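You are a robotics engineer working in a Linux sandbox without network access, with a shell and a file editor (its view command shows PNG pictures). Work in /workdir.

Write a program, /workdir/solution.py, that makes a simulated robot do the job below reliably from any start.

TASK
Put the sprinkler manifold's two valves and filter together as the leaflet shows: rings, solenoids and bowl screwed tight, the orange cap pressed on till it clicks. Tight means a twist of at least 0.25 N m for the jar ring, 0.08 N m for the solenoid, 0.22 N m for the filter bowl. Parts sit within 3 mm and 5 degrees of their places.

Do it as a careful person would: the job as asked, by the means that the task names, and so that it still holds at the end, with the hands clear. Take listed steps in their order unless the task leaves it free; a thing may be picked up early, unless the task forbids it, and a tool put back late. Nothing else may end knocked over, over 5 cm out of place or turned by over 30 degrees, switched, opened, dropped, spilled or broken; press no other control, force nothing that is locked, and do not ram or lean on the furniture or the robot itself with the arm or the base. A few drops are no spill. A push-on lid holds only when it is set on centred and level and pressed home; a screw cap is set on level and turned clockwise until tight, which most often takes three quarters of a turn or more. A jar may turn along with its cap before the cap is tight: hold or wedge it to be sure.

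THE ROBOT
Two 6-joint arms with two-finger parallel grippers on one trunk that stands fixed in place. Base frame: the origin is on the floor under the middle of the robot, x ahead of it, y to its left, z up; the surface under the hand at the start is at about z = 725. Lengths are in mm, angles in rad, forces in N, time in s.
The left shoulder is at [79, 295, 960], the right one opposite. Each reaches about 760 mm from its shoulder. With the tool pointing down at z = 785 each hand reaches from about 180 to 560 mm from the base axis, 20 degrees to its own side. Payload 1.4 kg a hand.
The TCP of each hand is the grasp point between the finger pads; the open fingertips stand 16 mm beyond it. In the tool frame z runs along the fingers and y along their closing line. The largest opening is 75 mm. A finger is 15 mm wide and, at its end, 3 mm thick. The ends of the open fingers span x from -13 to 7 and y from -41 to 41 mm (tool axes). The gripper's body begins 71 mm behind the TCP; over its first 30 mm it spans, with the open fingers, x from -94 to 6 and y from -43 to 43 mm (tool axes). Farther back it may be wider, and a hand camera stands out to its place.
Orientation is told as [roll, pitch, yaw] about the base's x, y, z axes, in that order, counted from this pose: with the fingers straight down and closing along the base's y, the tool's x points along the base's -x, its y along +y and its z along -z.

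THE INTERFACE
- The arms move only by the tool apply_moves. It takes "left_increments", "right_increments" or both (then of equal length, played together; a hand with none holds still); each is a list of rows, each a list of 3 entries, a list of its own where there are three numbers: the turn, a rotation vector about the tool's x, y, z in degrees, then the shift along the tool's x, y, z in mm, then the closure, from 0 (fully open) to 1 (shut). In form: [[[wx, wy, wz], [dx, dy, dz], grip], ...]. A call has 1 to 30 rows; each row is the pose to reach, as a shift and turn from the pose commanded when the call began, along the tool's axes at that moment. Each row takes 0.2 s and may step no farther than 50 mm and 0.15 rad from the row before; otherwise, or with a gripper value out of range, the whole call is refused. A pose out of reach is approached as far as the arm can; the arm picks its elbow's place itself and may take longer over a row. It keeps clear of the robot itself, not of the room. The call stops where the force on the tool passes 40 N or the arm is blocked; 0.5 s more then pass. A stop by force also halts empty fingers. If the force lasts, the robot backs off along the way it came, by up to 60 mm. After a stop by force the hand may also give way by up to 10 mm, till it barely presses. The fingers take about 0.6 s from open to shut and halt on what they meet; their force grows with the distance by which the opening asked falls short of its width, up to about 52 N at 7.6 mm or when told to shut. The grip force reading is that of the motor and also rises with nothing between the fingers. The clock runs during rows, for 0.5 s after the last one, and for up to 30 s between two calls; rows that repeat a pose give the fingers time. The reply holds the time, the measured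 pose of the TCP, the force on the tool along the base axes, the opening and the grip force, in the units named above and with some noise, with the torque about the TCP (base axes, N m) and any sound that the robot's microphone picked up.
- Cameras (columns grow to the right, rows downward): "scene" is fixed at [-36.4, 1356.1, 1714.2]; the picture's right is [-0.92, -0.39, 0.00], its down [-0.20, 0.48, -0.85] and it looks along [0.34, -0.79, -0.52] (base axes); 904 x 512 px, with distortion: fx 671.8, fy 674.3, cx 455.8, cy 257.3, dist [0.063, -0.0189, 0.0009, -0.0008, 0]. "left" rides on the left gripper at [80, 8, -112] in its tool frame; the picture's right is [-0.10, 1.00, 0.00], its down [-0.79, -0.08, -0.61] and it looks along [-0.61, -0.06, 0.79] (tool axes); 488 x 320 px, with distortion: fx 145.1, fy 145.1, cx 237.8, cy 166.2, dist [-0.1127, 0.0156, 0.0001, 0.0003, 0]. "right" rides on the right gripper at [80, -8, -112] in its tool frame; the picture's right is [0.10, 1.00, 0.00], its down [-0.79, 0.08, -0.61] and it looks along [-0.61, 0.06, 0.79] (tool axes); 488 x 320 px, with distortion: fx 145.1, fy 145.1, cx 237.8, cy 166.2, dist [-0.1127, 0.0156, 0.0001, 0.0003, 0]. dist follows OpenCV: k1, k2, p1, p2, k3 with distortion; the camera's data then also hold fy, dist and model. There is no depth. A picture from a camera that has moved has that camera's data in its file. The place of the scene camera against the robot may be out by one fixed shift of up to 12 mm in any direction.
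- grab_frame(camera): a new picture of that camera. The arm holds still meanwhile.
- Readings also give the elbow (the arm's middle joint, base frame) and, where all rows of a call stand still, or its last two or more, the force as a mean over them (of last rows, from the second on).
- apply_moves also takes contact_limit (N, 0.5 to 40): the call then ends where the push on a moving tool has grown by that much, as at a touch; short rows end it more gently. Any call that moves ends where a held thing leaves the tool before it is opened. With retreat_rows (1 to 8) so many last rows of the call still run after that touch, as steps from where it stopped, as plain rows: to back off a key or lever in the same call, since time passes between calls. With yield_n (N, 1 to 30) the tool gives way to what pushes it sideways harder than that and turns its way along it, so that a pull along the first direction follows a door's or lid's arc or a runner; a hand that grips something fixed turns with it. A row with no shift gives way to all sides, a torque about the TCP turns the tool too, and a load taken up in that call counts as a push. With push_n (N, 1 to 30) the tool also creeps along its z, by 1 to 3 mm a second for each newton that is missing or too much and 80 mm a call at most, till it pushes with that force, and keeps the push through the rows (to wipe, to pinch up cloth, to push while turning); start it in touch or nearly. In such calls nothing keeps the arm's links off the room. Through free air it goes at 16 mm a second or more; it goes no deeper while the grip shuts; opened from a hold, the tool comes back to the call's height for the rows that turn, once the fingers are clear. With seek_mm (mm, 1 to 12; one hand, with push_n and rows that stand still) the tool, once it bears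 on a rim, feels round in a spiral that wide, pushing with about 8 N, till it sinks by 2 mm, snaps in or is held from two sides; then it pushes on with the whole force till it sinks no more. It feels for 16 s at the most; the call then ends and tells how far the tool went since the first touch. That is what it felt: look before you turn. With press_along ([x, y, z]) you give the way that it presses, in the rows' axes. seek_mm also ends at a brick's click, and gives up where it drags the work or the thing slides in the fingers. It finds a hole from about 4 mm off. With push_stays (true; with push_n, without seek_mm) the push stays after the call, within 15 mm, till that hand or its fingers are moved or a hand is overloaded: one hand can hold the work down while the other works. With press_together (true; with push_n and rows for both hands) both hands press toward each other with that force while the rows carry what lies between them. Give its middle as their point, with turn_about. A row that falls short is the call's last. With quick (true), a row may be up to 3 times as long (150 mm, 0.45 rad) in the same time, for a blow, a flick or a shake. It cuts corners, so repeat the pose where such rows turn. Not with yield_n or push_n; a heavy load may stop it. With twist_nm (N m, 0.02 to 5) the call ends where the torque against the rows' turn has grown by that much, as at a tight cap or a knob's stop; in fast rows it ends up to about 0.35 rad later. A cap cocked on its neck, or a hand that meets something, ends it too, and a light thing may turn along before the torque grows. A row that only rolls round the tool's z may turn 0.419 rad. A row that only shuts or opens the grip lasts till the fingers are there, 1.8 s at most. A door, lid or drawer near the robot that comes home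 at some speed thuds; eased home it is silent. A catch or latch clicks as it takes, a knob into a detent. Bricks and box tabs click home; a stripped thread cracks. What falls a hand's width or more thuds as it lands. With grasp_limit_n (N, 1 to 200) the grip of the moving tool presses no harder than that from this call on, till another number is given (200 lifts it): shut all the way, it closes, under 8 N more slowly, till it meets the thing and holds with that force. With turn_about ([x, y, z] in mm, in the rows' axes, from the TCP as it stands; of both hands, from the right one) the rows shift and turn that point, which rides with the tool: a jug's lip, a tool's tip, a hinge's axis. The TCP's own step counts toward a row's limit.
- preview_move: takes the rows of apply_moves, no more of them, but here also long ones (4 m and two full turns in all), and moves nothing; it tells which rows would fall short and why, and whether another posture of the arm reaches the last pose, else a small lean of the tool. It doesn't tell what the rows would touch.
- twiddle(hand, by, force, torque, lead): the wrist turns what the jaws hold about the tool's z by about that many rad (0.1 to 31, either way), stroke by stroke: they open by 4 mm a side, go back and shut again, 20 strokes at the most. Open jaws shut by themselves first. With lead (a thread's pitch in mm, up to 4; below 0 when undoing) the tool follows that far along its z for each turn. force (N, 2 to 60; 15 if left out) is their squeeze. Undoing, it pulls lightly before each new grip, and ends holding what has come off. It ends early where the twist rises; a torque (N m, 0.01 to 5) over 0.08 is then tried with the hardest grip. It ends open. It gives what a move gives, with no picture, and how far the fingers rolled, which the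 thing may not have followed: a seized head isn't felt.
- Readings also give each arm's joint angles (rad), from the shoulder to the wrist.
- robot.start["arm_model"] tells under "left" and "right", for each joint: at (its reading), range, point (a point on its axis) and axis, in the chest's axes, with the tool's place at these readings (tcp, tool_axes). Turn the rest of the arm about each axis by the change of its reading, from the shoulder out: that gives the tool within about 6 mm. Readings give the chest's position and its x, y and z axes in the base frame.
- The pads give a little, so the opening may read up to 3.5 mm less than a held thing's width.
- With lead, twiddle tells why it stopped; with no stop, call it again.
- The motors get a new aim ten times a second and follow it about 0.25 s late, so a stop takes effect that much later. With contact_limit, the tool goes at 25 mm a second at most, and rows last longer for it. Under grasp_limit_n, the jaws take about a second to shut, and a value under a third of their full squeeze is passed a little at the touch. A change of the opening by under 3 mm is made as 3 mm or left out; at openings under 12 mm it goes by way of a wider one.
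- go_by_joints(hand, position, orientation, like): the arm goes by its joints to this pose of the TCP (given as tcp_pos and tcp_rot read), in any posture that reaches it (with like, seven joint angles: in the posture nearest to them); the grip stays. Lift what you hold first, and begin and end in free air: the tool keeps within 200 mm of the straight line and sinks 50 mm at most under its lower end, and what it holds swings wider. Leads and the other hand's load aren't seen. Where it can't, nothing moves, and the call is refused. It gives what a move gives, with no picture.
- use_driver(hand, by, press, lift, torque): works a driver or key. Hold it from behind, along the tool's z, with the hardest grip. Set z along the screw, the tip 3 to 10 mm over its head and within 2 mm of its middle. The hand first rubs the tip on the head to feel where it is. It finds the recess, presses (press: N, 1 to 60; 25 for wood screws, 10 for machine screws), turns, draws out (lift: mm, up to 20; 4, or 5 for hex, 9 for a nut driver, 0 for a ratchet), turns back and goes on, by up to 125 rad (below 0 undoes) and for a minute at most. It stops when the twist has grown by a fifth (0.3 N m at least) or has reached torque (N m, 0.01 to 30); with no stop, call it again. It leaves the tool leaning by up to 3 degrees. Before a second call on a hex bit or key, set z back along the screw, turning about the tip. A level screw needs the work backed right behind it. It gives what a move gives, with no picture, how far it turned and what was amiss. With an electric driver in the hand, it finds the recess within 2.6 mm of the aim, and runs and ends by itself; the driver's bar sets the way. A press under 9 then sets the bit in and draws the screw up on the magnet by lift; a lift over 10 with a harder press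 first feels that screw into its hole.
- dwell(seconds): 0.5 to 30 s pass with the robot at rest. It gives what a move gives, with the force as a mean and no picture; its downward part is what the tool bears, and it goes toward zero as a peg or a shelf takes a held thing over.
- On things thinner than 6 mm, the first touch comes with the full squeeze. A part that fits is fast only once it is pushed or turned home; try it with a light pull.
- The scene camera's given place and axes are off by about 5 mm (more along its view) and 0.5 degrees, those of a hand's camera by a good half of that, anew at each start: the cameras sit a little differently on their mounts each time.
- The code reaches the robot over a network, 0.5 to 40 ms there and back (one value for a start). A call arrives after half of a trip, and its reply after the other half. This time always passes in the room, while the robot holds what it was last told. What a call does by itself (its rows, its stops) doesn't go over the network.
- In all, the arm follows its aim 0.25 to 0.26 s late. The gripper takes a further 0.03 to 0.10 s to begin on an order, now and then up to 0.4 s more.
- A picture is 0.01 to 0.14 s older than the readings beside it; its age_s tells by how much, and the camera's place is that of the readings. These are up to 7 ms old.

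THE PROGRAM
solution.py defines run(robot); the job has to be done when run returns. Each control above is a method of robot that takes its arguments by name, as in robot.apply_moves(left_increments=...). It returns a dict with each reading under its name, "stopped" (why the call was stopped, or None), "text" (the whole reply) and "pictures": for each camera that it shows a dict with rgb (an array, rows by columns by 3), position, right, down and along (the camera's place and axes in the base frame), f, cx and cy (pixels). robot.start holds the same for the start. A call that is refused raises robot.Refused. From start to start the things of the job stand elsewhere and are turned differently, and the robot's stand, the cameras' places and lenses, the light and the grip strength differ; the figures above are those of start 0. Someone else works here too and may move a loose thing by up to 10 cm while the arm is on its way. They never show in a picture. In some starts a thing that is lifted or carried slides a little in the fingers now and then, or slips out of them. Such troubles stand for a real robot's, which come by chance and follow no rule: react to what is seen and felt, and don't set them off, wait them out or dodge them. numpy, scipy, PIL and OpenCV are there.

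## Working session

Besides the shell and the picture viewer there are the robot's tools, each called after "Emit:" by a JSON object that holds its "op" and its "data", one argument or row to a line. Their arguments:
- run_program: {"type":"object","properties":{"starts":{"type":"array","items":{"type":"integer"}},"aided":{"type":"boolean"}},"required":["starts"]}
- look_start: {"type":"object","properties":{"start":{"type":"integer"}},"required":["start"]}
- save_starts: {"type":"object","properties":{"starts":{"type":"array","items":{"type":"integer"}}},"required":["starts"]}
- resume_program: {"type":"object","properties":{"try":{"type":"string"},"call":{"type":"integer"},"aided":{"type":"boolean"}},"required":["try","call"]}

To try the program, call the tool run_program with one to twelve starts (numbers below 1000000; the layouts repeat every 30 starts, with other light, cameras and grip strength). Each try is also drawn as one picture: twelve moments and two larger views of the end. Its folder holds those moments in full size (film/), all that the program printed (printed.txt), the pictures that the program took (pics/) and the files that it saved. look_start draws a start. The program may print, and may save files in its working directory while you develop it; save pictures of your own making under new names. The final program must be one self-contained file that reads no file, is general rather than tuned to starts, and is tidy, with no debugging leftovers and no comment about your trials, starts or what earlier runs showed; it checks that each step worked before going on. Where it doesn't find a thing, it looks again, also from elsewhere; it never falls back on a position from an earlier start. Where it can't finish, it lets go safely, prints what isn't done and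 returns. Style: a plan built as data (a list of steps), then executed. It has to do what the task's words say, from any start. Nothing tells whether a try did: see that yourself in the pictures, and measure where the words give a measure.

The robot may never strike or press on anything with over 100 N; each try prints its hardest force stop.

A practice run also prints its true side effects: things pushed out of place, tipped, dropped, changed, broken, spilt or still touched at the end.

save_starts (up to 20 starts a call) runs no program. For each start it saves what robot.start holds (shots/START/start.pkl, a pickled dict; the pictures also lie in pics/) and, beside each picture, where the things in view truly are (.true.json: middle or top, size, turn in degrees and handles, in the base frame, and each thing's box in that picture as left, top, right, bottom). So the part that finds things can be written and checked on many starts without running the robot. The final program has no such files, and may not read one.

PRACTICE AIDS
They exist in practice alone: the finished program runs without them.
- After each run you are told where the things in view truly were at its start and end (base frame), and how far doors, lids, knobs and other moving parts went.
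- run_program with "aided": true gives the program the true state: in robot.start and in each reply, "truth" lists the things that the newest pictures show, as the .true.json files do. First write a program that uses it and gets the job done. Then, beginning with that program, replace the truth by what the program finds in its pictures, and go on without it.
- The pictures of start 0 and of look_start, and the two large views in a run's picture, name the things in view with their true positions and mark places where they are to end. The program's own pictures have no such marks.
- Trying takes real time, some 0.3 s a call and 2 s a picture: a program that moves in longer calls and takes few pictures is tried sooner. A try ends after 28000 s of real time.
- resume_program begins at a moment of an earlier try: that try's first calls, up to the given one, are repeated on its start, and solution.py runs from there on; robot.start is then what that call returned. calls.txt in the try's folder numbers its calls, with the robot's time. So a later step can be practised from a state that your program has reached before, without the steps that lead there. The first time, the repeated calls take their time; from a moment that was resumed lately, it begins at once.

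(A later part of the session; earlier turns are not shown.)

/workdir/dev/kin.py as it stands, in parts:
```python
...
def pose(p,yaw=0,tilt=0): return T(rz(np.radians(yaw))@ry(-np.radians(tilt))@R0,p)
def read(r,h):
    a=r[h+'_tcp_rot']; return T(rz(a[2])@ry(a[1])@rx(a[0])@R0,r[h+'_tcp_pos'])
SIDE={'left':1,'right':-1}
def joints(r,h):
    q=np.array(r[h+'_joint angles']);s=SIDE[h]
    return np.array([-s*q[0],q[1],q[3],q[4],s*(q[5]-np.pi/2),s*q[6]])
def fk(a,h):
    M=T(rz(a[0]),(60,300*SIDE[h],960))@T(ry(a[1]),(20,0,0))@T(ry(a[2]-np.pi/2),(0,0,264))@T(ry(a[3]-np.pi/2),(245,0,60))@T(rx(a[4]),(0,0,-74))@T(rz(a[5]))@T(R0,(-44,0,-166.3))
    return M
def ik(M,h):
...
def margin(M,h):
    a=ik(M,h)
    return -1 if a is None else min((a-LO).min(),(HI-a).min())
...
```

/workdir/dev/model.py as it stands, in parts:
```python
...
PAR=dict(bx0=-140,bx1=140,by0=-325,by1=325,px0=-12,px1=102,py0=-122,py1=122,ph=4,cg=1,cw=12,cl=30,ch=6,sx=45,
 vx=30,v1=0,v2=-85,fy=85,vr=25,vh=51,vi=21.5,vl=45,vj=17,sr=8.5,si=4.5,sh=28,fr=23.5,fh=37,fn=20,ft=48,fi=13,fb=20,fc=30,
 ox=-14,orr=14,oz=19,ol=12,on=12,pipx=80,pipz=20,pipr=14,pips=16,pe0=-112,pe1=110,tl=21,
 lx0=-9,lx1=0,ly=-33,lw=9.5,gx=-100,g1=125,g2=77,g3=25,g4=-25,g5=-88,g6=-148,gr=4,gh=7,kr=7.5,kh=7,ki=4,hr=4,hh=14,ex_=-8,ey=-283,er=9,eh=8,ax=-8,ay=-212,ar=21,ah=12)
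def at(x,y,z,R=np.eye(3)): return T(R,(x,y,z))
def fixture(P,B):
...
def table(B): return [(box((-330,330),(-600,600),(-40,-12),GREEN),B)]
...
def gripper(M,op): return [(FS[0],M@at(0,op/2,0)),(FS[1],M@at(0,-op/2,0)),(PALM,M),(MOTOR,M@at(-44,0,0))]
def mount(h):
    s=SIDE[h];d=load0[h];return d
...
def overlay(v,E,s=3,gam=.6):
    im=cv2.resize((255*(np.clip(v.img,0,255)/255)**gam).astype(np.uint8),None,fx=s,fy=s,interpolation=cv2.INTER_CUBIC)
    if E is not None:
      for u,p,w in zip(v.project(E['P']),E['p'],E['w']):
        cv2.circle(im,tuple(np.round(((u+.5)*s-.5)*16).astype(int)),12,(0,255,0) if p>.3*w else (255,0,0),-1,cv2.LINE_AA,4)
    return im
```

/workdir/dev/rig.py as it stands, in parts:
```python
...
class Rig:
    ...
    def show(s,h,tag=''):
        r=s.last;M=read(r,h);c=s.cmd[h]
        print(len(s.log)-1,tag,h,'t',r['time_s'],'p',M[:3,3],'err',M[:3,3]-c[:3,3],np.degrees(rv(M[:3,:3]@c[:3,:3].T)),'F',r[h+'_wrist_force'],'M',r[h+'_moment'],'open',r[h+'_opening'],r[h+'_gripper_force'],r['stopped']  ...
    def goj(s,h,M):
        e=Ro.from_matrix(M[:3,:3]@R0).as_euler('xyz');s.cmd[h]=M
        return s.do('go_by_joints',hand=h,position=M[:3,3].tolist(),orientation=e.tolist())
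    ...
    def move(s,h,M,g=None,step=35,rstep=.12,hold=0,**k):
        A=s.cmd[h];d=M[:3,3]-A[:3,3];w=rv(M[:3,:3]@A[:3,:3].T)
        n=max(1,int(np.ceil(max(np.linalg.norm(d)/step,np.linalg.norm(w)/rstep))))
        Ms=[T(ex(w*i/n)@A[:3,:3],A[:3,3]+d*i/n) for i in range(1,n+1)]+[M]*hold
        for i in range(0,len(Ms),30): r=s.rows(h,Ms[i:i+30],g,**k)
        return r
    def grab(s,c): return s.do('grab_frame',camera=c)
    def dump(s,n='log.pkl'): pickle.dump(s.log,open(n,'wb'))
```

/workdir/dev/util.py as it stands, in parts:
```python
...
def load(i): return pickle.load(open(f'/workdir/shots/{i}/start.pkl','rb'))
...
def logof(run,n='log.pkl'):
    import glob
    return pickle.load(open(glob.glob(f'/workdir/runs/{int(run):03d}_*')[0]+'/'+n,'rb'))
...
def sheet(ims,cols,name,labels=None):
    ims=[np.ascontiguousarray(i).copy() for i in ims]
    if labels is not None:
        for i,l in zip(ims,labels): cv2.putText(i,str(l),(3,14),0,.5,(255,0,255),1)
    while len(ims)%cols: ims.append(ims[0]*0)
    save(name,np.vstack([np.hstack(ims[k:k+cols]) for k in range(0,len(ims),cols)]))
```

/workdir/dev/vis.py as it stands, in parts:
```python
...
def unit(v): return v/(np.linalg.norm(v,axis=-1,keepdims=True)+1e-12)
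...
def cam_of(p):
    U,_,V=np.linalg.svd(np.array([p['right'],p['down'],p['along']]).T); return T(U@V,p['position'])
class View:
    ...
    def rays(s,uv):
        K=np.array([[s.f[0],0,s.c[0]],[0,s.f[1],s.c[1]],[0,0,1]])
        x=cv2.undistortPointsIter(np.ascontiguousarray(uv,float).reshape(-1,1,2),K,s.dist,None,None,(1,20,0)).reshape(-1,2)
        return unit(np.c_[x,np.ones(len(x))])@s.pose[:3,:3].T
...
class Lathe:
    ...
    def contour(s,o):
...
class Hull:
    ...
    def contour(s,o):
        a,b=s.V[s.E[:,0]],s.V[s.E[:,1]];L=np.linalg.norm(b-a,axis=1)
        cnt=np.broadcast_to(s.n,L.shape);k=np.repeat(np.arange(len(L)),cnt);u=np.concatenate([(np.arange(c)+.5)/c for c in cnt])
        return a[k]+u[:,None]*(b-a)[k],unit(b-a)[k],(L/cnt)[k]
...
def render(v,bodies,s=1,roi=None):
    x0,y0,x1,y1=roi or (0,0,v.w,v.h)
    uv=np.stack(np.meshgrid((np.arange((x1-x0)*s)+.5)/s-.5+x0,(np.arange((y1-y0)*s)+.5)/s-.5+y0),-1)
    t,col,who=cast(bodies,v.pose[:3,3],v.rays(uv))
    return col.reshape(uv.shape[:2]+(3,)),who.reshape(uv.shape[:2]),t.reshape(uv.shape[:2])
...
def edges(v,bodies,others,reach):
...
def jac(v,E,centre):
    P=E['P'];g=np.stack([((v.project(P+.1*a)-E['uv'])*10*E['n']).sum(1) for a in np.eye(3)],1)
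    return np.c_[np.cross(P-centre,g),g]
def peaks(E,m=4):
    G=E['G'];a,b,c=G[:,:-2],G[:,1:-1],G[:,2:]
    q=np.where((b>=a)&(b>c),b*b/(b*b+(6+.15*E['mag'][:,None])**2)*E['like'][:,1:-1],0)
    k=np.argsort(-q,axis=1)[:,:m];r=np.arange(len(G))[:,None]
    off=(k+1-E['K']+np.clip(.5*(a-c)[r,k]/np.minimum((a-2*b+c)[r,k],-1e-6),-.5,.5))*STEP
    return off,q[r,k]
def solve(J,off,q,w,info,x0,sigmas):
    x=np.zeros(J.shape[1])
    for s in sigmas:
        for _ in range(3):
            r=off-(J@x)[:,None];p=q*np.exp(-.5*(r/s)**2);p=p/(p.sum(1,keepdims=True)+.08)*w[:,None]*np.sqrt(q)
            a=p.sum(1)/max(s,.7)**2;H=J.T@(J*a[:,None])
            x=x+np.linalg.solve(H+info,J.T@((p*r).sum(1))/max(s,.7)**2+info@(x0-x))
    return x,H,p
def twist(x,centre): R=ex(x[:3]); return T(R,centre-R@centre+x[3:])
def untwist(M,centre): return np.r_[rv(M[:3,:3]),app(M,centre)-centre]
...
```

View /workdir/tmp/a.png

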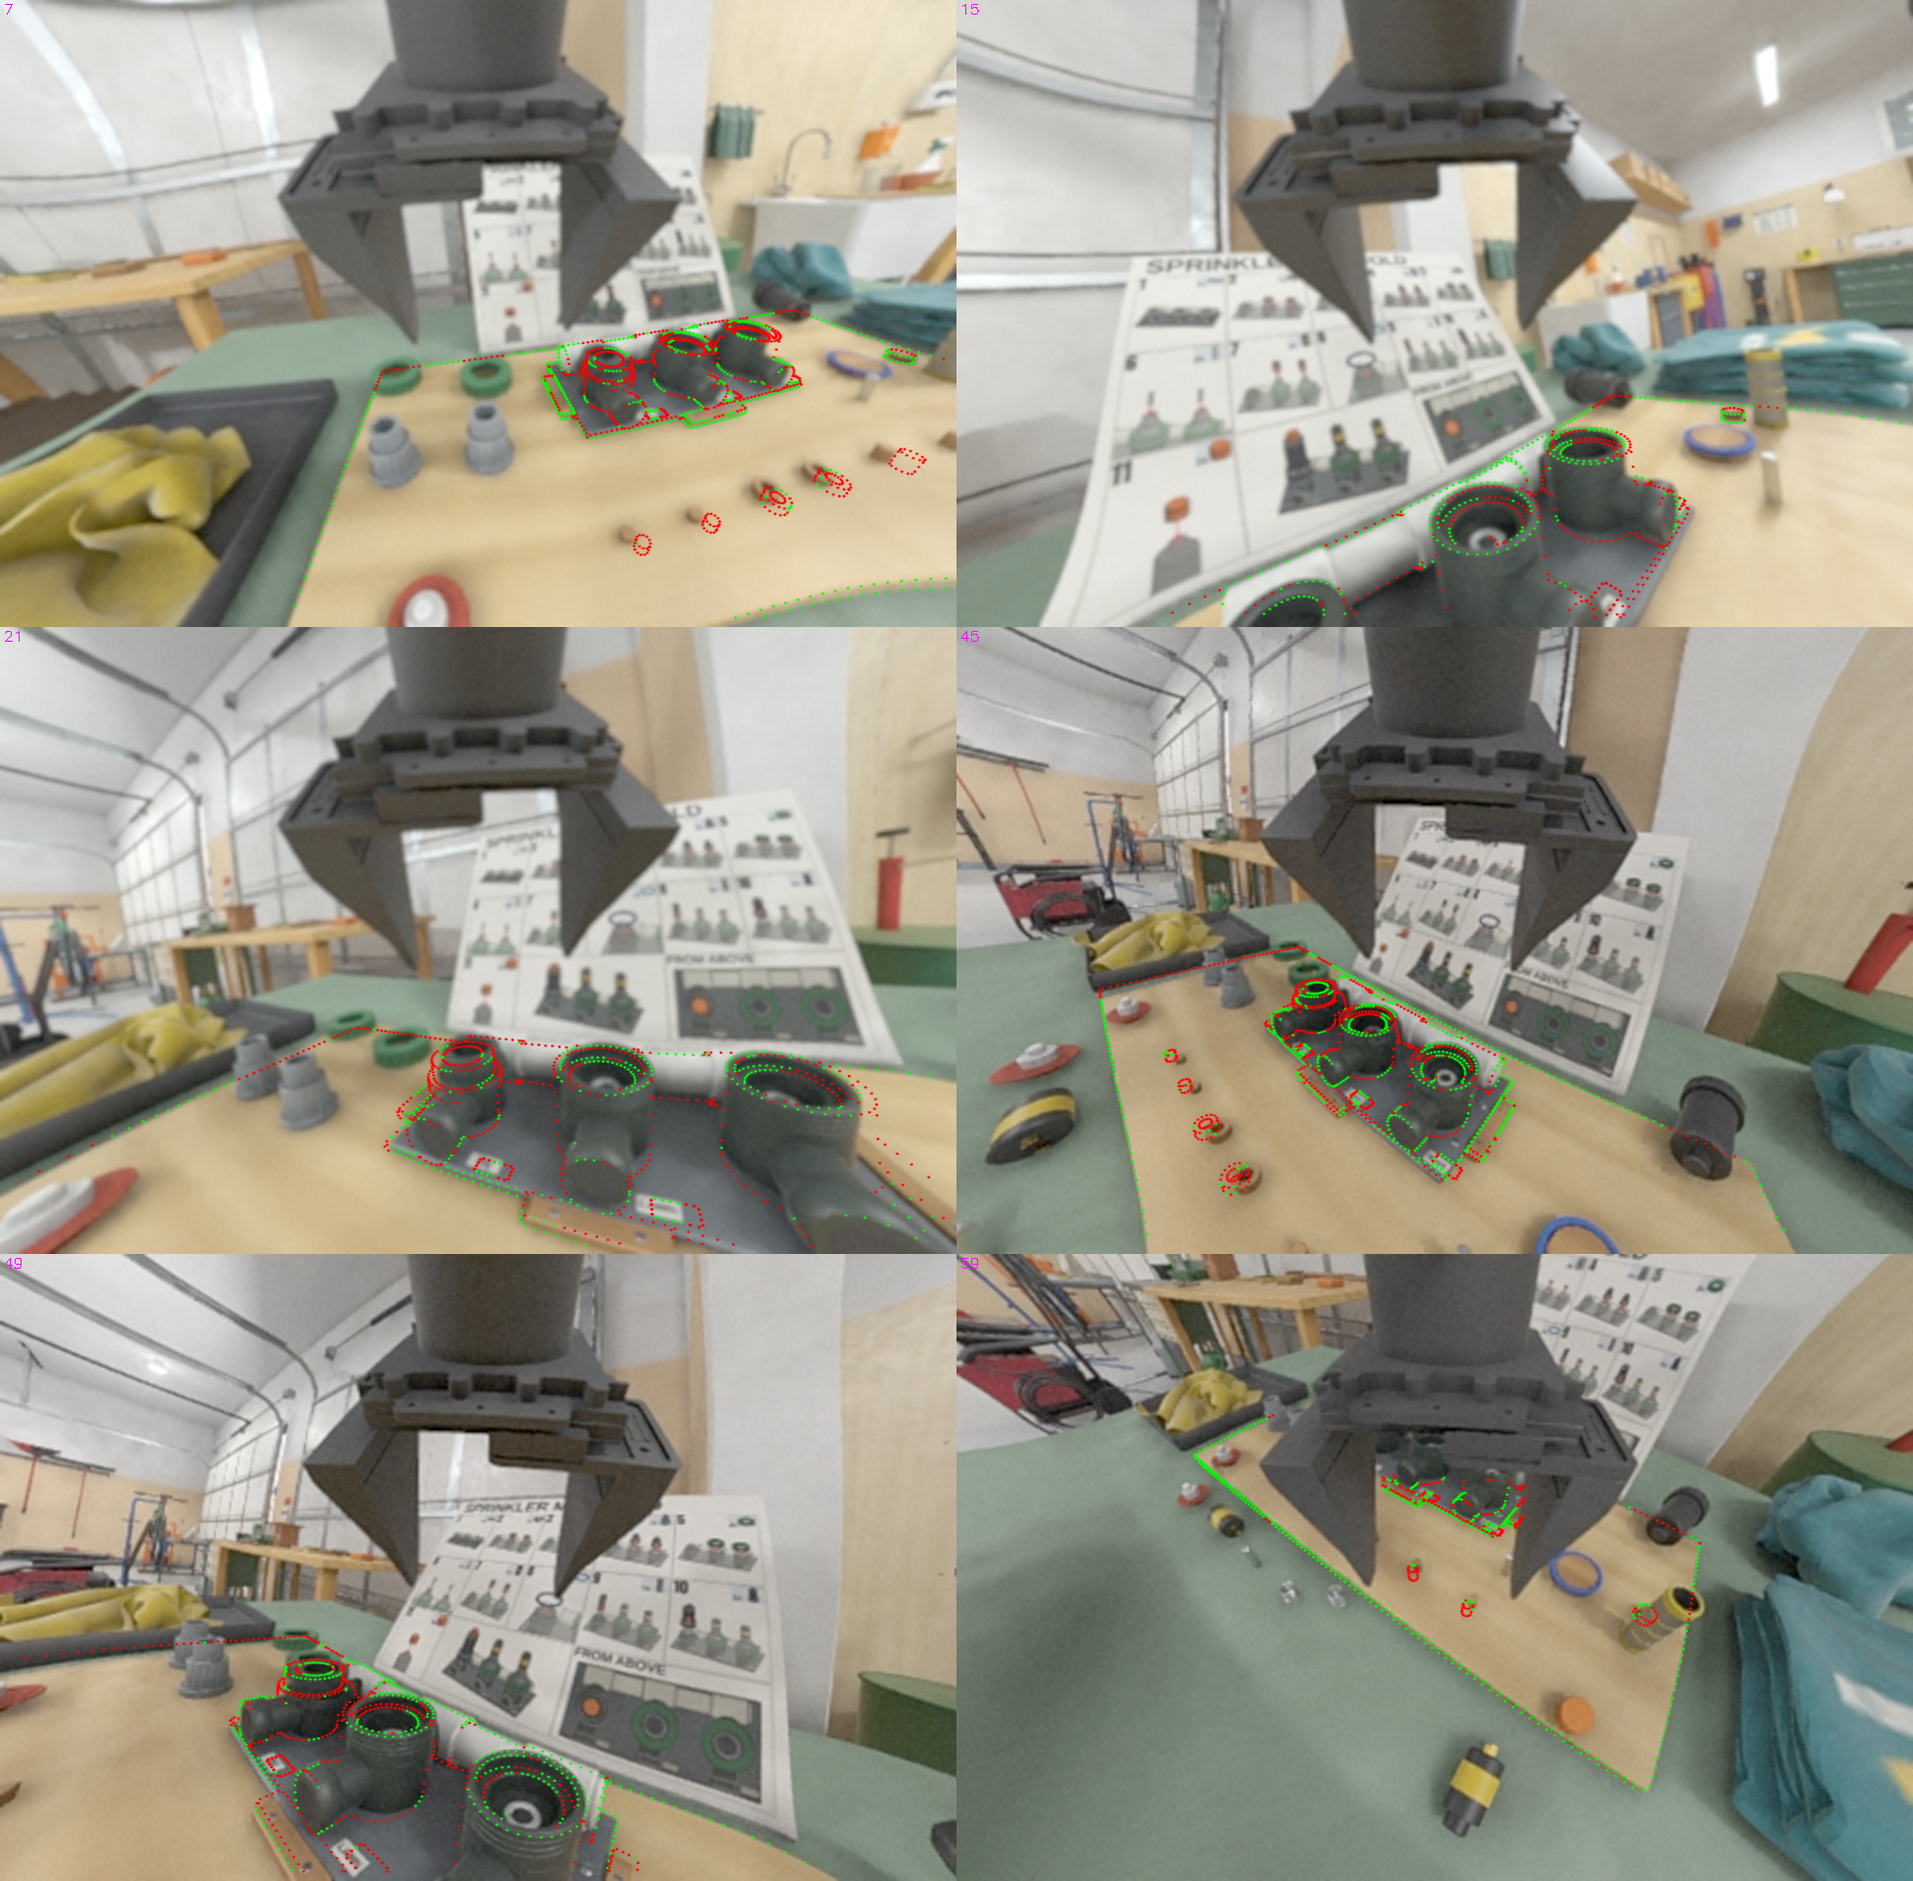

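```bash
cd /workdir/dev; cat > ba.py <<'EOF'
from util import *
from model import *
import scipy.sparse as sp, scipy.sparse.linalg as spl
def tracks(V,masks,thr=.035):
    sift=cv2.SIFT_create(contrastThreshold=.015);F=[]
    for v,m in zip(V,masks):
        g=cv2.resize(cv2.cvtColor(v.raw.astype(np.uint8),cv2.COLOR_RGB2GRAY),None,fx=2,fy=2,interpolation=cv2.INTER_CUBIC)
        k,d=sift.detectAndCompute(g,cv2.resize(m,None,fx=2,fy=2,interpolation=0));uv=(np.array([a.pt for a in k])-.25+.5)/2-.5
        sz=np.array([a.size for a in k])/2;ok=sz<7
        F.append((uv[ok],np.sqrt(d/d.sum(1,keepdims=True))[ok],v.rays(uv[ok])))
    par={}
    def find(a):
        while par.setdefault(a,a)!=a: a=par[a]
        return a
    for i in range(len(V)):
        for j in range(i):
            S=F[i][1]@F[j][1].T;b=unit(V[i].pose[:3,3]-V[j].pose[:3,3]+1e-3)
            S[np.abs(unit(np.cross(F[i][2],b))@F[j][2].T)>thr]=0
            S[F[i][2]@F[j][2].T<.7]=0
            k=S.argmax(1);s=np.sort(S,1)
            for a in np.flatnonzero((s[:,-1]>.95)&(1-s[:,-1]<.55*(1-s[:,-2]))&(S.argmax(0)[k]==np.arange(len(k)))): par[find((i,a))]=find((j,k[a]))
    G={}
    for a in list(par): G.setdefault(find(a),[]).append(a)
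    out=[]
    for g in G.values():
        if len(g)<3 or len({i for i,a in g})<len(g): continue
        out.append([(i,F[i][0][a]) for i,a in g])
    return out
def track_terms(V,TR,sig):
    # inverse depth points eliminated by Schur
    n=len(V);H=np.zeros((6*n,6*n));b=np.zeros(6*n);res=[]
    for tr in TR:
        ii=[i for i,u in tr];C=np.array([V[i].pose[:3,3] for i in ii]);D=np.array([V[i].rays(u)[0] for i,u in tr])
        c0=C.mean(0);d=unit(D.mean(0));A=np.linalg.svd(d[None])[2];x=np.zeros(3)
        Bs=np.array([np.linalg.svd(e[None])[2][1:] for e in D])
        w=np.ones(len(ii))
        for _ in range(6):
            y=d+x[:2]@A[1:]+x[2]*(c0-C)/300;l=np.linalg.norm(y,axis=1)[:,None]
            r=np.einsum('nij,nj->ni',Bs,y)/l*170
            Jp=np.concatenate([Bs@A[1:].T,np.einsum('nij,nj->ni',Bs,(c0-C)/300)[...,None]],2)/l[...,None]*170
            if _>1: w=1/(1+(r**2).sum(1)/sig**2)**2
            Hp=np.einsum('n,nij,nik->jk',w,Jp,Jp)+np.eye(3)*1e-3
            x-=np.linalg.solve(Hp,np.einsum('n,nij,ni->j',w,Jp,r))
        if x[2]<0 or x[2]>5: continue
        Jc=np.concatenate([-np.cross(unit(y)[:,None],Bs)*170,-Bs*x[2]/300/l[...,None]*170],2)
        res+=list(np.linalg.norm(r,axis=1));w=w*2
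        ix=(np.array(ii)[:,None]*6+np.arange(6)).ravel()
        Wm=np.einsum('n,nij,nik->njk',w,Jc,Jp).reshape(-1,3)
        H[np.ix_(ix,ix)]-=Wm@np.linalg.solve(Hp*2,Wm.T)
        for k,i in enumerate(ii): H[6*i:6*i+6,6*i:6*i+6]+=w[k]*Jc[k].T@Jc[k];b[6*i:6*i+6]-=w[k]*Jc[k].T@r[k]
    return H,b,np.array(res)
def adjust(V,build,P,free,others,sched,TR=None,fixpose=False,psig=3.):
    n=len(V);m=len(free)
    for reach,sig in sched:
        F=build(P);Fs=[build({**P,k:P[k]+.05}) for k in free];D=[]
        for i,v in enumerate(V):
            E=edges(v,F,others(i,v),reach)
            if E is None: continue
            o=v.pose[:3,3];J=jac(v,E,o)
            Jm=np.stack([((contour(G,o)[0][E['idx']]-E['P'])*20*J[:,3:]).sum(1) for G in Fs],1) if m else np.zeros((len(J),0))
            D.append((i,np.c_[-J,Jm],*peaks(E),E['w']));v.E=E
        x=np.zeros(6*n+m);H0=np.diag(([1e12]*6 if fixpose else [1e3]*3+[1e-2]*3)*n+[psig**-2]*m);b0=x*0;res=np.zeros(1)
        if TR: h,b,res=track_terms(V,TR,sig);H0[:6*n,:6*n]+=h;b0[:6*n]=b
        for s in np.repeat(np.geomspace(reach/2,max(.7,reach/6),3),3):
            H=H0.copy();b=b0-H0@x;tot=0
            for i,J,off,q,w in D:
                ix=np.r_[6*i:6*i+6,6*n:6*n+m];r=off-(J@x[ix])[:,None];p=q*np.exp(-.5*(r/s)**2);p=p/(p.sum(1,keepdims=True)+.08)*w[:,None]*np.sqrt(q)
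                H[np.ix_(ix,ix)]+=J.T@(J*p.sum(1)[:,None])/s**2;b[ix]+=J.T@(p*r).sum(1)/s**2;tot+=p.sum()
                V[i].E['p']=p.max(1);V[i].E['r']=r[np.arange(len(r)),p.argmax(1)];V[i].E['hit']=V[i].E['uv']+off[np.arange(len(r)),p.argmax(1)][:,None]*V[i].E['n']
            x+=np.linalg.solve(H,b)
        for i,v in enumerate(V): v.pose=twist(x[6*i:6*i+6],v.pose[:3,3])@v.pose
        for k,d in zip(free,x[6*n:]): P[k]=round(float(P[k]+d),2)
        print(reach,round(tot),'tracks',len(res),np.median(res).round(2),flush=True)
    return P
EOF
cat > t2.py <<'EOF'
from ba import *
L=logof(5);B=at(590,50,737);VV=pickle.load(open('../tmp/V.pkl','rb'));V=[v for i,c,v in VV]
G=lambda k,v: table(B)+gripper(v.pose@inv(mount(VV[k][1])),L[VV[k][0]-1][VV[k][1]+'_opening'])
masks=[cv2.erode((render(v,G(k,v)[1:])[1]<0).astype(np.uint8),np.ones((15,15))) for k,v in enumerate(V)]
TR=tracks(V,masks,.06);print(len(TR))
P=dict(PAR,gx=-93,g1=127,g2=80,g3=25,g4=-22,g5=-83,g6=-143,ly=-31)
free=[k for k in P if k not in 'bx0 bx1 by0 by1 ax ay ar ah'.split()]
P=adjust(V,lambda P:fixture(P,B),P,[],G,[(6,10),(6,5),(6,3),(6,1.5)],TR)
P=adjust(V,lambda P:fixture(P,B),P,free,G,[(8,1),(8,1),(5,1),(4,1),(3,1),(3,1)],TR)
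print(P);pickle.dump((VV,P,TR),open('../tmp/V2.pkl','wb'))
ims=[overlay(v,v.E,2)[::-1,::-1] for v in V]
sheet([ims[k] for k in(2,9,20,22)],2,'a')
EOF
time python3 t2.py
```

```text
1610
6 10318 tracks 6656 1.18
6 10321 tracks 6505 0.34
6 10250 tracks 6480 0.28
6 10269 tracks 6484 0.25
8 12659 tracks 6493 0.24
8 13256 tracks 6499 0.19
5 12575 tracks 6485 0.19
4 12223 tracks 6491 0.19
3 12056 tracks 6495 0.19
3 12217 tracks 6498 0.19
{'bx0': -140, 'bx1': 140, 'by0': -325, 'by1': 325, 'px0': -11.26, 'px1': 102.53, 'py0': -123.15, 'py1': 122.98, 'ph': 5.03, 'cg': 0.57, 'cw': 11.31, 'cl': 29.89, 'ch': 5.48, 'sx': 46.22, 'vx': 41.38, 'v1': -0.11, 'v2': -86.45, 'fy': 86.38, 'vr': 24.97, 'vh': 49.34, 'vi': 22.02, 'vl': 42.16, 'vj': 15.5, 'sr': 9.08, 'si': 4.5, 'sh': 31.04, 'fr': 24.38, 'fh': 36.51, 'fn': 20.18, 'ft': 49.53, 'fi': 12.94, 'fb': 16.27, 'fc': 36.48, 'ox': -7.14, 'orr': 16.1, 'oz': 15.81, 'ol': 5.72, 'on': 19.31, 'pipx': 89.06, 'pipz': 25.02, 'pipr': 8.69, 'pips': 11.46, 'pe0': -112.98, 'pe1': 108.57, 'tl': 21.49, 'lx0': -6.07, 'lx1': 3.01, 'ly': -25.88, 'lw': 9.63, 'gx': -91.42, 'g1': 128.4, 'g2': 80.35, 'g3': 22.15, 'g4': -25.84, 'g5': -88.11, 'g6': -150.13, 'gr': 4.8, 'gh': 6.23, 'kr': 8.16, 'kh': 7.93, 'ki': 3.94, 'hr': 4.09, 'hh': 12.89, 'ex_': -7.6, 'ey': -286.32, 'er': 9.0, 'eh': 9.39, 'ax': -8, 'ay': -212, 'ar': 21, 'ah': 12}
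real	1m33.537s
user	1m44.333s
sys	0m1.124s
```

View /workdir/tmp/a.png

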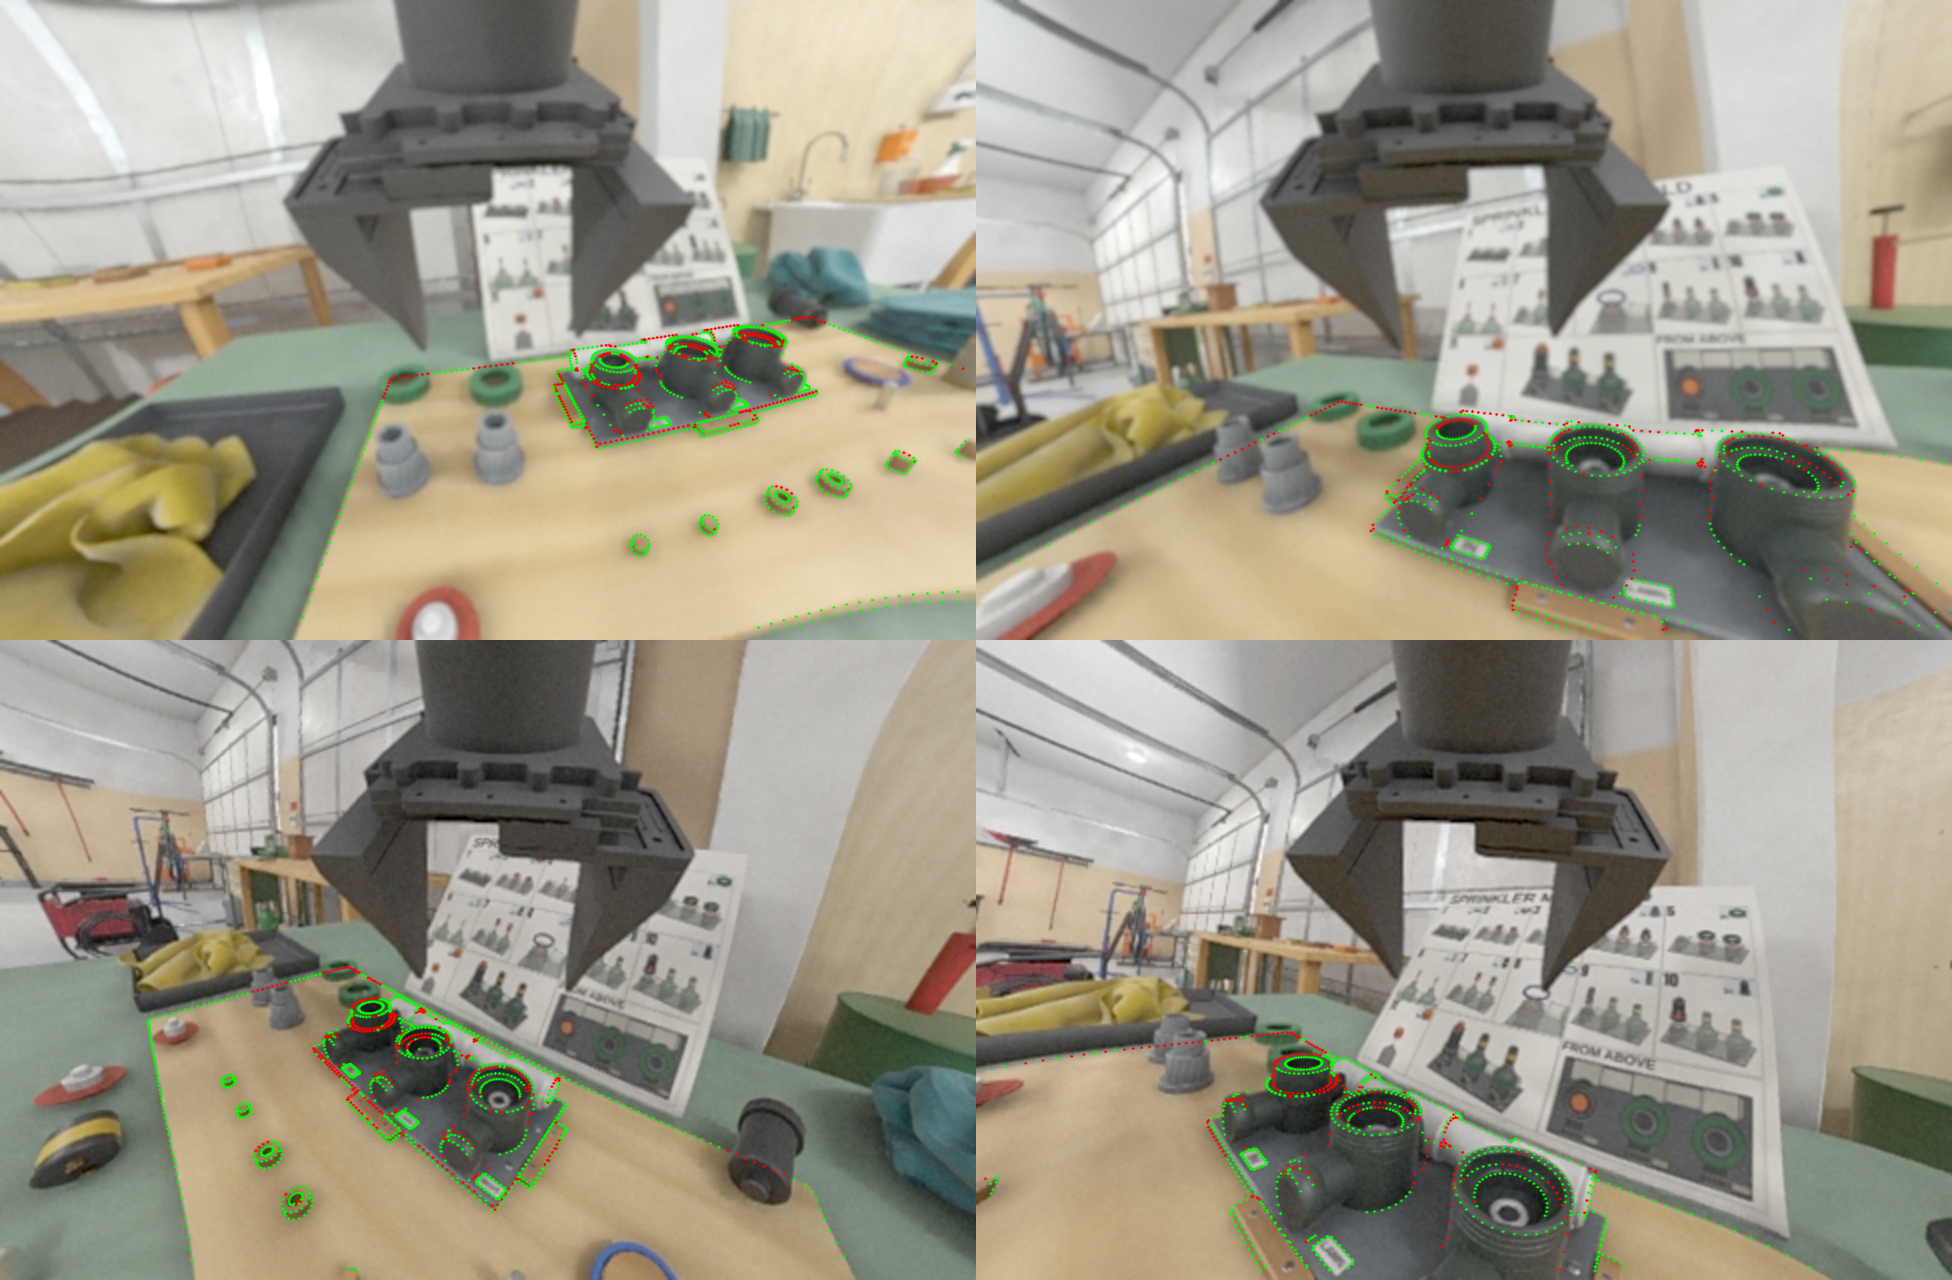

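```bash
cd /workdir/dev; cat > t3.py <<'EOF'
from ba import *
from scipy.optimize import least_squares
np.set_printoptions(precision=2)
L=logof(5);VV,P,TR=pickle.load(open('../tmp/V2.pkl','rb'))
for h in SIDE:
    D=[(joints(L[i-1],h),read(L[i-1],h),v.pose,i,cam_of(L[i]['pictures'][h])) for i,c,v in VV if c==h]
    for a,M,C,i,C0 in D:
        Tt=C@inv(mount(h));print(i,np.degrees(a).round(0),'world dp',Tt[:3,3]-M[:3,3],'rot',np.degrees(rv(Tt[:3,:3]@M[:3,:3].T)),'tool rot',np.degrees(rv(M[:3,:3].T@Tt[:3,:3])))
    def feats(a):
        p2=a[1];p3=a[1]+a[2]-np.pi/2;p4=p3+a[3]-np.pi/2
        return np.sin(p2),np.cos(p3),np.sin(p4)
    def res(x,full):
        out=[]
        for a,M,C,i,C0 in D:
            b=ik(M,h)+x[:6];f=feats(a)
            if full:
                b[1]+=x[12]*f[0]+x[13]*f[1]+x[14]*f[2];b[2]+=x[15]*f[1]+x[16]*f[2];b[3]+=x[17]*f[2];b[4]+=x[18]*np.sin(a[4])
            Q=fk(b,h)@mount(h)@T(ex(x[6:9]),x[9:12]*100)
            e=untwist(C@inv(Q),M[:3,3]);out.append(np.r_[np.degrees(e[:3])*3,e[3:]])
        return np.r_[np.ravel(out),x*3]
    for full in(0,1):
        s=least_squares(res,np.zeros(19),args=(full,));r=s.fun[:-19].reshape(-1,6)/[3,3,3,1,1,1]
        print(h,'off',np.degrees(s.x[:6]),'cam',np.degrees(s.x[6:9]),s.x[9:12]*100,'sag',np.degrees(s.x[12:]),'rms',r.std(0))
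EOF
python3 t3.py
```

```text
3 [-7. 27. 89. 64.  0.  8.] world dp [3.04 2.45 0.04] rot [ 0.91 -2.54 -2.72] tool rot [-0.88 -2.55  2.72]
5 [-7. 35. 75. 59.  1.  7.] world dp [ 2.02 -0.26  1.5 ] rot [ 1.28 -2.43 -2.81] tool rot [-0.77 -2.43  2.99]
7 [-7. 32. 89. 29.  3.  6.] world dp [-0.46 -0.04  3.89] rot [ 1.99 -2.2  -2.06] tool rot [-0.68 -2.19  2.79]
9 [-16.  46.  60.  50.  -6. -13.] world dp [ 2.9  -1.18  4.02] rot [ 1.66 -2.93 -2.12] tool rot [-1.72 -1.72  3.15]
11 [-20.  47.  60.  38.  -6.  -9.] world dp [ 2.08 -1.7   5.21] rot [ 1.77 -3.   -1.87] tool rot [-1.42 -1.71  3.27]
13 [-23.  50.  59.  26.  -5.  -5.] world dp [ 1.11 -2.13  5.31] rot [ 2.04 -3.15 -1.52] tool rot [-1.32 -1.69  3.43]
15 [-22.  50.  72.   4.  -7.  -5.] world dp [-0.33 -1.98  5.65] rot [ 2.17 -3.17 -1.05] tool rot [-1.15 -1.66  3.43]
17 [-14.  50.  67.  28. -31. -36.] world dp [ 2.97 -2.23  4.25] rot [ 1.51 -3.73 -1.34] tool rot [-1.85 -0.59  3.77]
19 [-24.  45.  78.  14.  16.  17.] world dp [-0.54  0.51  5.98] rot [ 2.29 -2.12 -1.45] tool rot [-0.59 -2.1   2.66]
21 [-28.  56.  55.  40.  37.  48.] world dp [-1.    0.08  4.64] rot [ 2.02 -1.27 -1.55] tool rot [ 0.3  -2.11  1.89]
23 [-24.  42.  75.  43.  -2.  -5.] world dp [ 2.27 -2.46  1.53] rot [ 1.3  -3.06 -2.26] tool rot [-1.72 -2.02  3.02]
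25 [-27.  53.  58.  68.  -0.  -3.] world dp [ 4.55 -2.15 -1.29] rot [ 0.46 -2.62 -2.7 ] tool rot [-1.7  -2.02  2.72]
27 [-32.  47.  70.  63.  -0. -58.] world dp [ 3.92 -5.17 -0.09] rot [-0.02 -2.46 -2.66] tool rot [-2.46 -0.03  2.67]
29 [-22.  46.  72.  62.  -0.  67.] world dp [-0.49  0.88 -1.63] rot [ 0.5  -2.16 -3.15] tool rot [ 1.16 -1.9   3.14]
31 [-15.  34.  94.  53.   0.  15.] world dp [ 2.38  0.43 -0.82] rot [ 0.75 -2.47 -2.94] tool rot [-0.75 -2.48  2.93]
33 [-13.  59.  58.  87.  -5.  12.] world dp [ 2.46 -0.06 -6.09] rot [-0.4  -3.06 -3.24] tool rot [-0.99 -3.08  3.1 ]
35 [ 20.   7. 104.  69.   0. -19.] world dp [ 1.99  4.46 -1.17] rot [ 1.34 -2.13 -2.64] tool rot [-1.31 -2.16  2.63]
left off [-0.62 -1.15  2.28 -2.82  1.08 -1.76] cam [-0.38 -0.15  0.73] [ 1.56  1.22 -0.61] sag [0. 0. 0. 0. 0. 0. 0.] rms [0.35 0.23 0.18 0.62 1.   1.23]
left off [-0.64 -0.9   1.35 -2.74  1.05 -1.78] cam [-0.26 -0.12  0.71] [ 1.62 -0.49  1.24] sag [ 1.15 -1.53  0.27  1.02 -0.27 -0.57 -0.1 ] rms [0.33 0.19 0.17 0.51 0.86 0.55]
39 [ 13.  38.  72.  61.  -2. -12.] world dp [-2.41 -1.63  6.26] rot [-1.5  -1.2   0.39] tool rot [ 1.42 -1.19 -0.64]
41 [ 13.  34.  85.  32.  -6. -12.] world dp [-5.53 -1.83  5.58] rot [-1.51 -1.2  -0.04] tool rot [ 1.33 -1.2  -0.72]
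43 [21. 51. 50. 54.  3.  8.] world dp [-1.75 -2.    6.43] rot [-1.49 -1.57  0.21] tool rot [ 1.78 -0.63 -1.08]
45 [25. 54. 48. 43.  3.  5.] world dp [-2.37 -3.2   5.77] rot [-1.39 -1.51 -0.04] tool rot [ 1.64 -0.6  -1.09]
47 [28. 58. 45. 32.  2.  2.] world dp [-2.83 -4.27  4.1 ] rot [-1.18 -1.35 -0.27] tool rot [ 1.4  -0.57 -1.  ]
49 [27. 55. 62.  9.  2.  2.] world dp [-4.37 -2.96  2.13] rot [-1.27 -1.27 -0.57] tool rot [ 1.47 -0.47 -1.08]
51 [19. 54. 61. 28. 27. 31.] world dp [ 0.95 -5.02  3.92] rot [-1.3  -1.44 -0.19] tool rot [ 1.48  0.39 -1.22]
53 [ 29.  51.  67.  21. -19. -21.] world dp [-5.77 -2.44  5.02] rot [-1.43 -1.21 -0.46] tool rot [ 1.34 -1.2  -0.7 ]
55 [ 31.  59.  50.  38. -33. -41.] world dp [-6.25  0.03  5.04] rot [-1.39 -1.   -0.27] tool rot [ 0.88 -1.4  -0.5 ]
57 [24. 42. 75. 43.  2.  5.] world dp [-1.7  -1.41  5.85] rot [-1.48 -1.77  0.3 ] tool rot [ 1.93 -0.81 -1.02]
59 [27. 53. 59. 68. -0.  3.] world dp [ 1.58 -1.68  6.58] rot [-1.02 -1.61  0.78] tool rot [ 1.69 -0.88 -0.79]
61 [32. 48. 70. 63.  0. 58.] world dp [ 4.43 -0.83  6.97] rot [-0.81 -1.9   0.76] tool rot [ 1.9   0.8  -0.76]
63 [ 22.  46.  72.  62.   0. -67.] world dp [-3.36  1.21  4.61] rot [-1.33 -1.26  1.17] tool rot [ 0.07 -1.83 -1.17]
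65 [ 21.  37.  88.  55.   0. -22.] world dp [-1.17 -0.7   6.09] rot [-1.42 -1.46  0.73] tool rot [ 1.42 -1.47 -0.72]
67 [ 19.  60.  54.  87.   7. -17.] world dp [ 2.34 -0.73  2.59] rot [-1.05 -1.96  1.48] tool rot [ 1.53 -1.96 -0.95]
70 [ 22.  31.  84.  64.  -0. -22.] world dp [-0.87 -1.3   6.08] rot [-1.29 -1.51  0.52] tool rot [ 1.27 -1.5  -0.56]
72 [ 22.  31.  84.  64.  -0. -21.] world dp [-1.27 -0.65  6.11] rot [-1.41 -1.5   0.63] tool rot [ 1.39 -1.5  -0.69]
74 [ 22.  31.  84.  64.  -1. -22.] world dp [-0.85 -1.03  5.76] rot [-1.38 -1.54  0.55] tool rot [ 1.37 -1.54 -0.6 ]
76 [ 22.  31.  84.  64.  -1. -22.] world dp [-0.86 -1.06  6.18] rot [-1.42 -1.59  0.54] tool rot [ 1.4  -1.58 -0.58]
right off [ 0.46 -0.21  0.49 -1.04 -1.32  0.43] cam [-0.1  -0.36 -0.3 ] [-0.47  1.9  -7.32] sag [0. 0. 0. 0. 0. 0. 0.] rms [0.19 0.21 0.18 0.72 1.11 0.8 ]
right off [ 0.47 -1.36  2.12 -0.92 -1.23  0.43] cam [-0.02 -0.45 -0.37] [-0.46  0.07 -5.75] sag [ 0.6   0.53  0.08 -1.98 -0.   -0.88  0.23] rms [0.13 0.16 0.18 0.71 0.87 0.48]
```

```bash
cd /workdir; cat > solution.py <<'EOF'
import sys,os,time
sys.path.insert(0,'/workdir/dev')
from rig import *
from util import truth
import json
def run(robot):
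    g=Rig(robot);rng=np.random.default_rng(0)
    TT={(t['name'],tuple(t['centre'])):t for t in robot.start['truth'] if 'size' in t}
    P=[np.array(t['centre']) for t in TT.values()]
    gk=[np.array(t['centre']) for t in TT.values() if t['name']=='gasket'][0];B=gk+[8,212,-10]
    try:
        for h in SIDE:
            s=SIDE[h];o='left' if s<0 else 'right'
            g.goj(o,pose((250,-s*450,950),-s*30,0));g.goj(h,pose((380,s*250,920),0,10))
            Q=sorted([p for p in P if s*(p[1]-B[1]/2)>0],key=lambda p:np.arctan2(p[1]-s*300,p[0]-60))
            for k,(dy,tilt,ahead) in enumerate([(-35,40,95),(35,25,70),(0,0,40)]):
                for p in Q[::1 if k%2==0 else -1]:
                    yaw=np.degrees(np.arctan2(p[1]-s*300,p[0]-60))+dy
                    M=pose((0,0,0),yaw,tilt);c=M[:3,:3]@[80,0,-112];d=np.array([np.cos(np.radians(yaw)),np.sin(np.radians(yaw)),0])
                    M[:3,3]=p-d*ahead-c;M[2,3]=835 if p[0]>B[0]-130 else 800
                    if margin(M,h)<.05 or M[0,3]>B[0]+150: continue
                    up=g.cmd[h].copy();up[2,3]=max(850,up[2,3]);u2=M.copy();u2[2,3]=850
                    g.move(h,up);g.move(h,u2);g.move(h,M);g.grab(h)
            up=g.cmd[h].copy();up[2,3]=880;g.move(h,up)
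            M=pose((B[0]+20,B[1],850),-s*28,45)
            for ax in range(6):
                for sg in(1,-1):
                    a=ik(M,h);a[ax]+=sg*.04
                    g.move(h,fk(a,h));g.move(h,M);g.show(h);g.grab(h)
            for op in(.3,.6,1,0): g.move(h,M,op);g.grab(h)
            g.move(h,pose((380,s*250,920),0,10))
    finally: g.dump()
EOF
```

```text
(no output)
```

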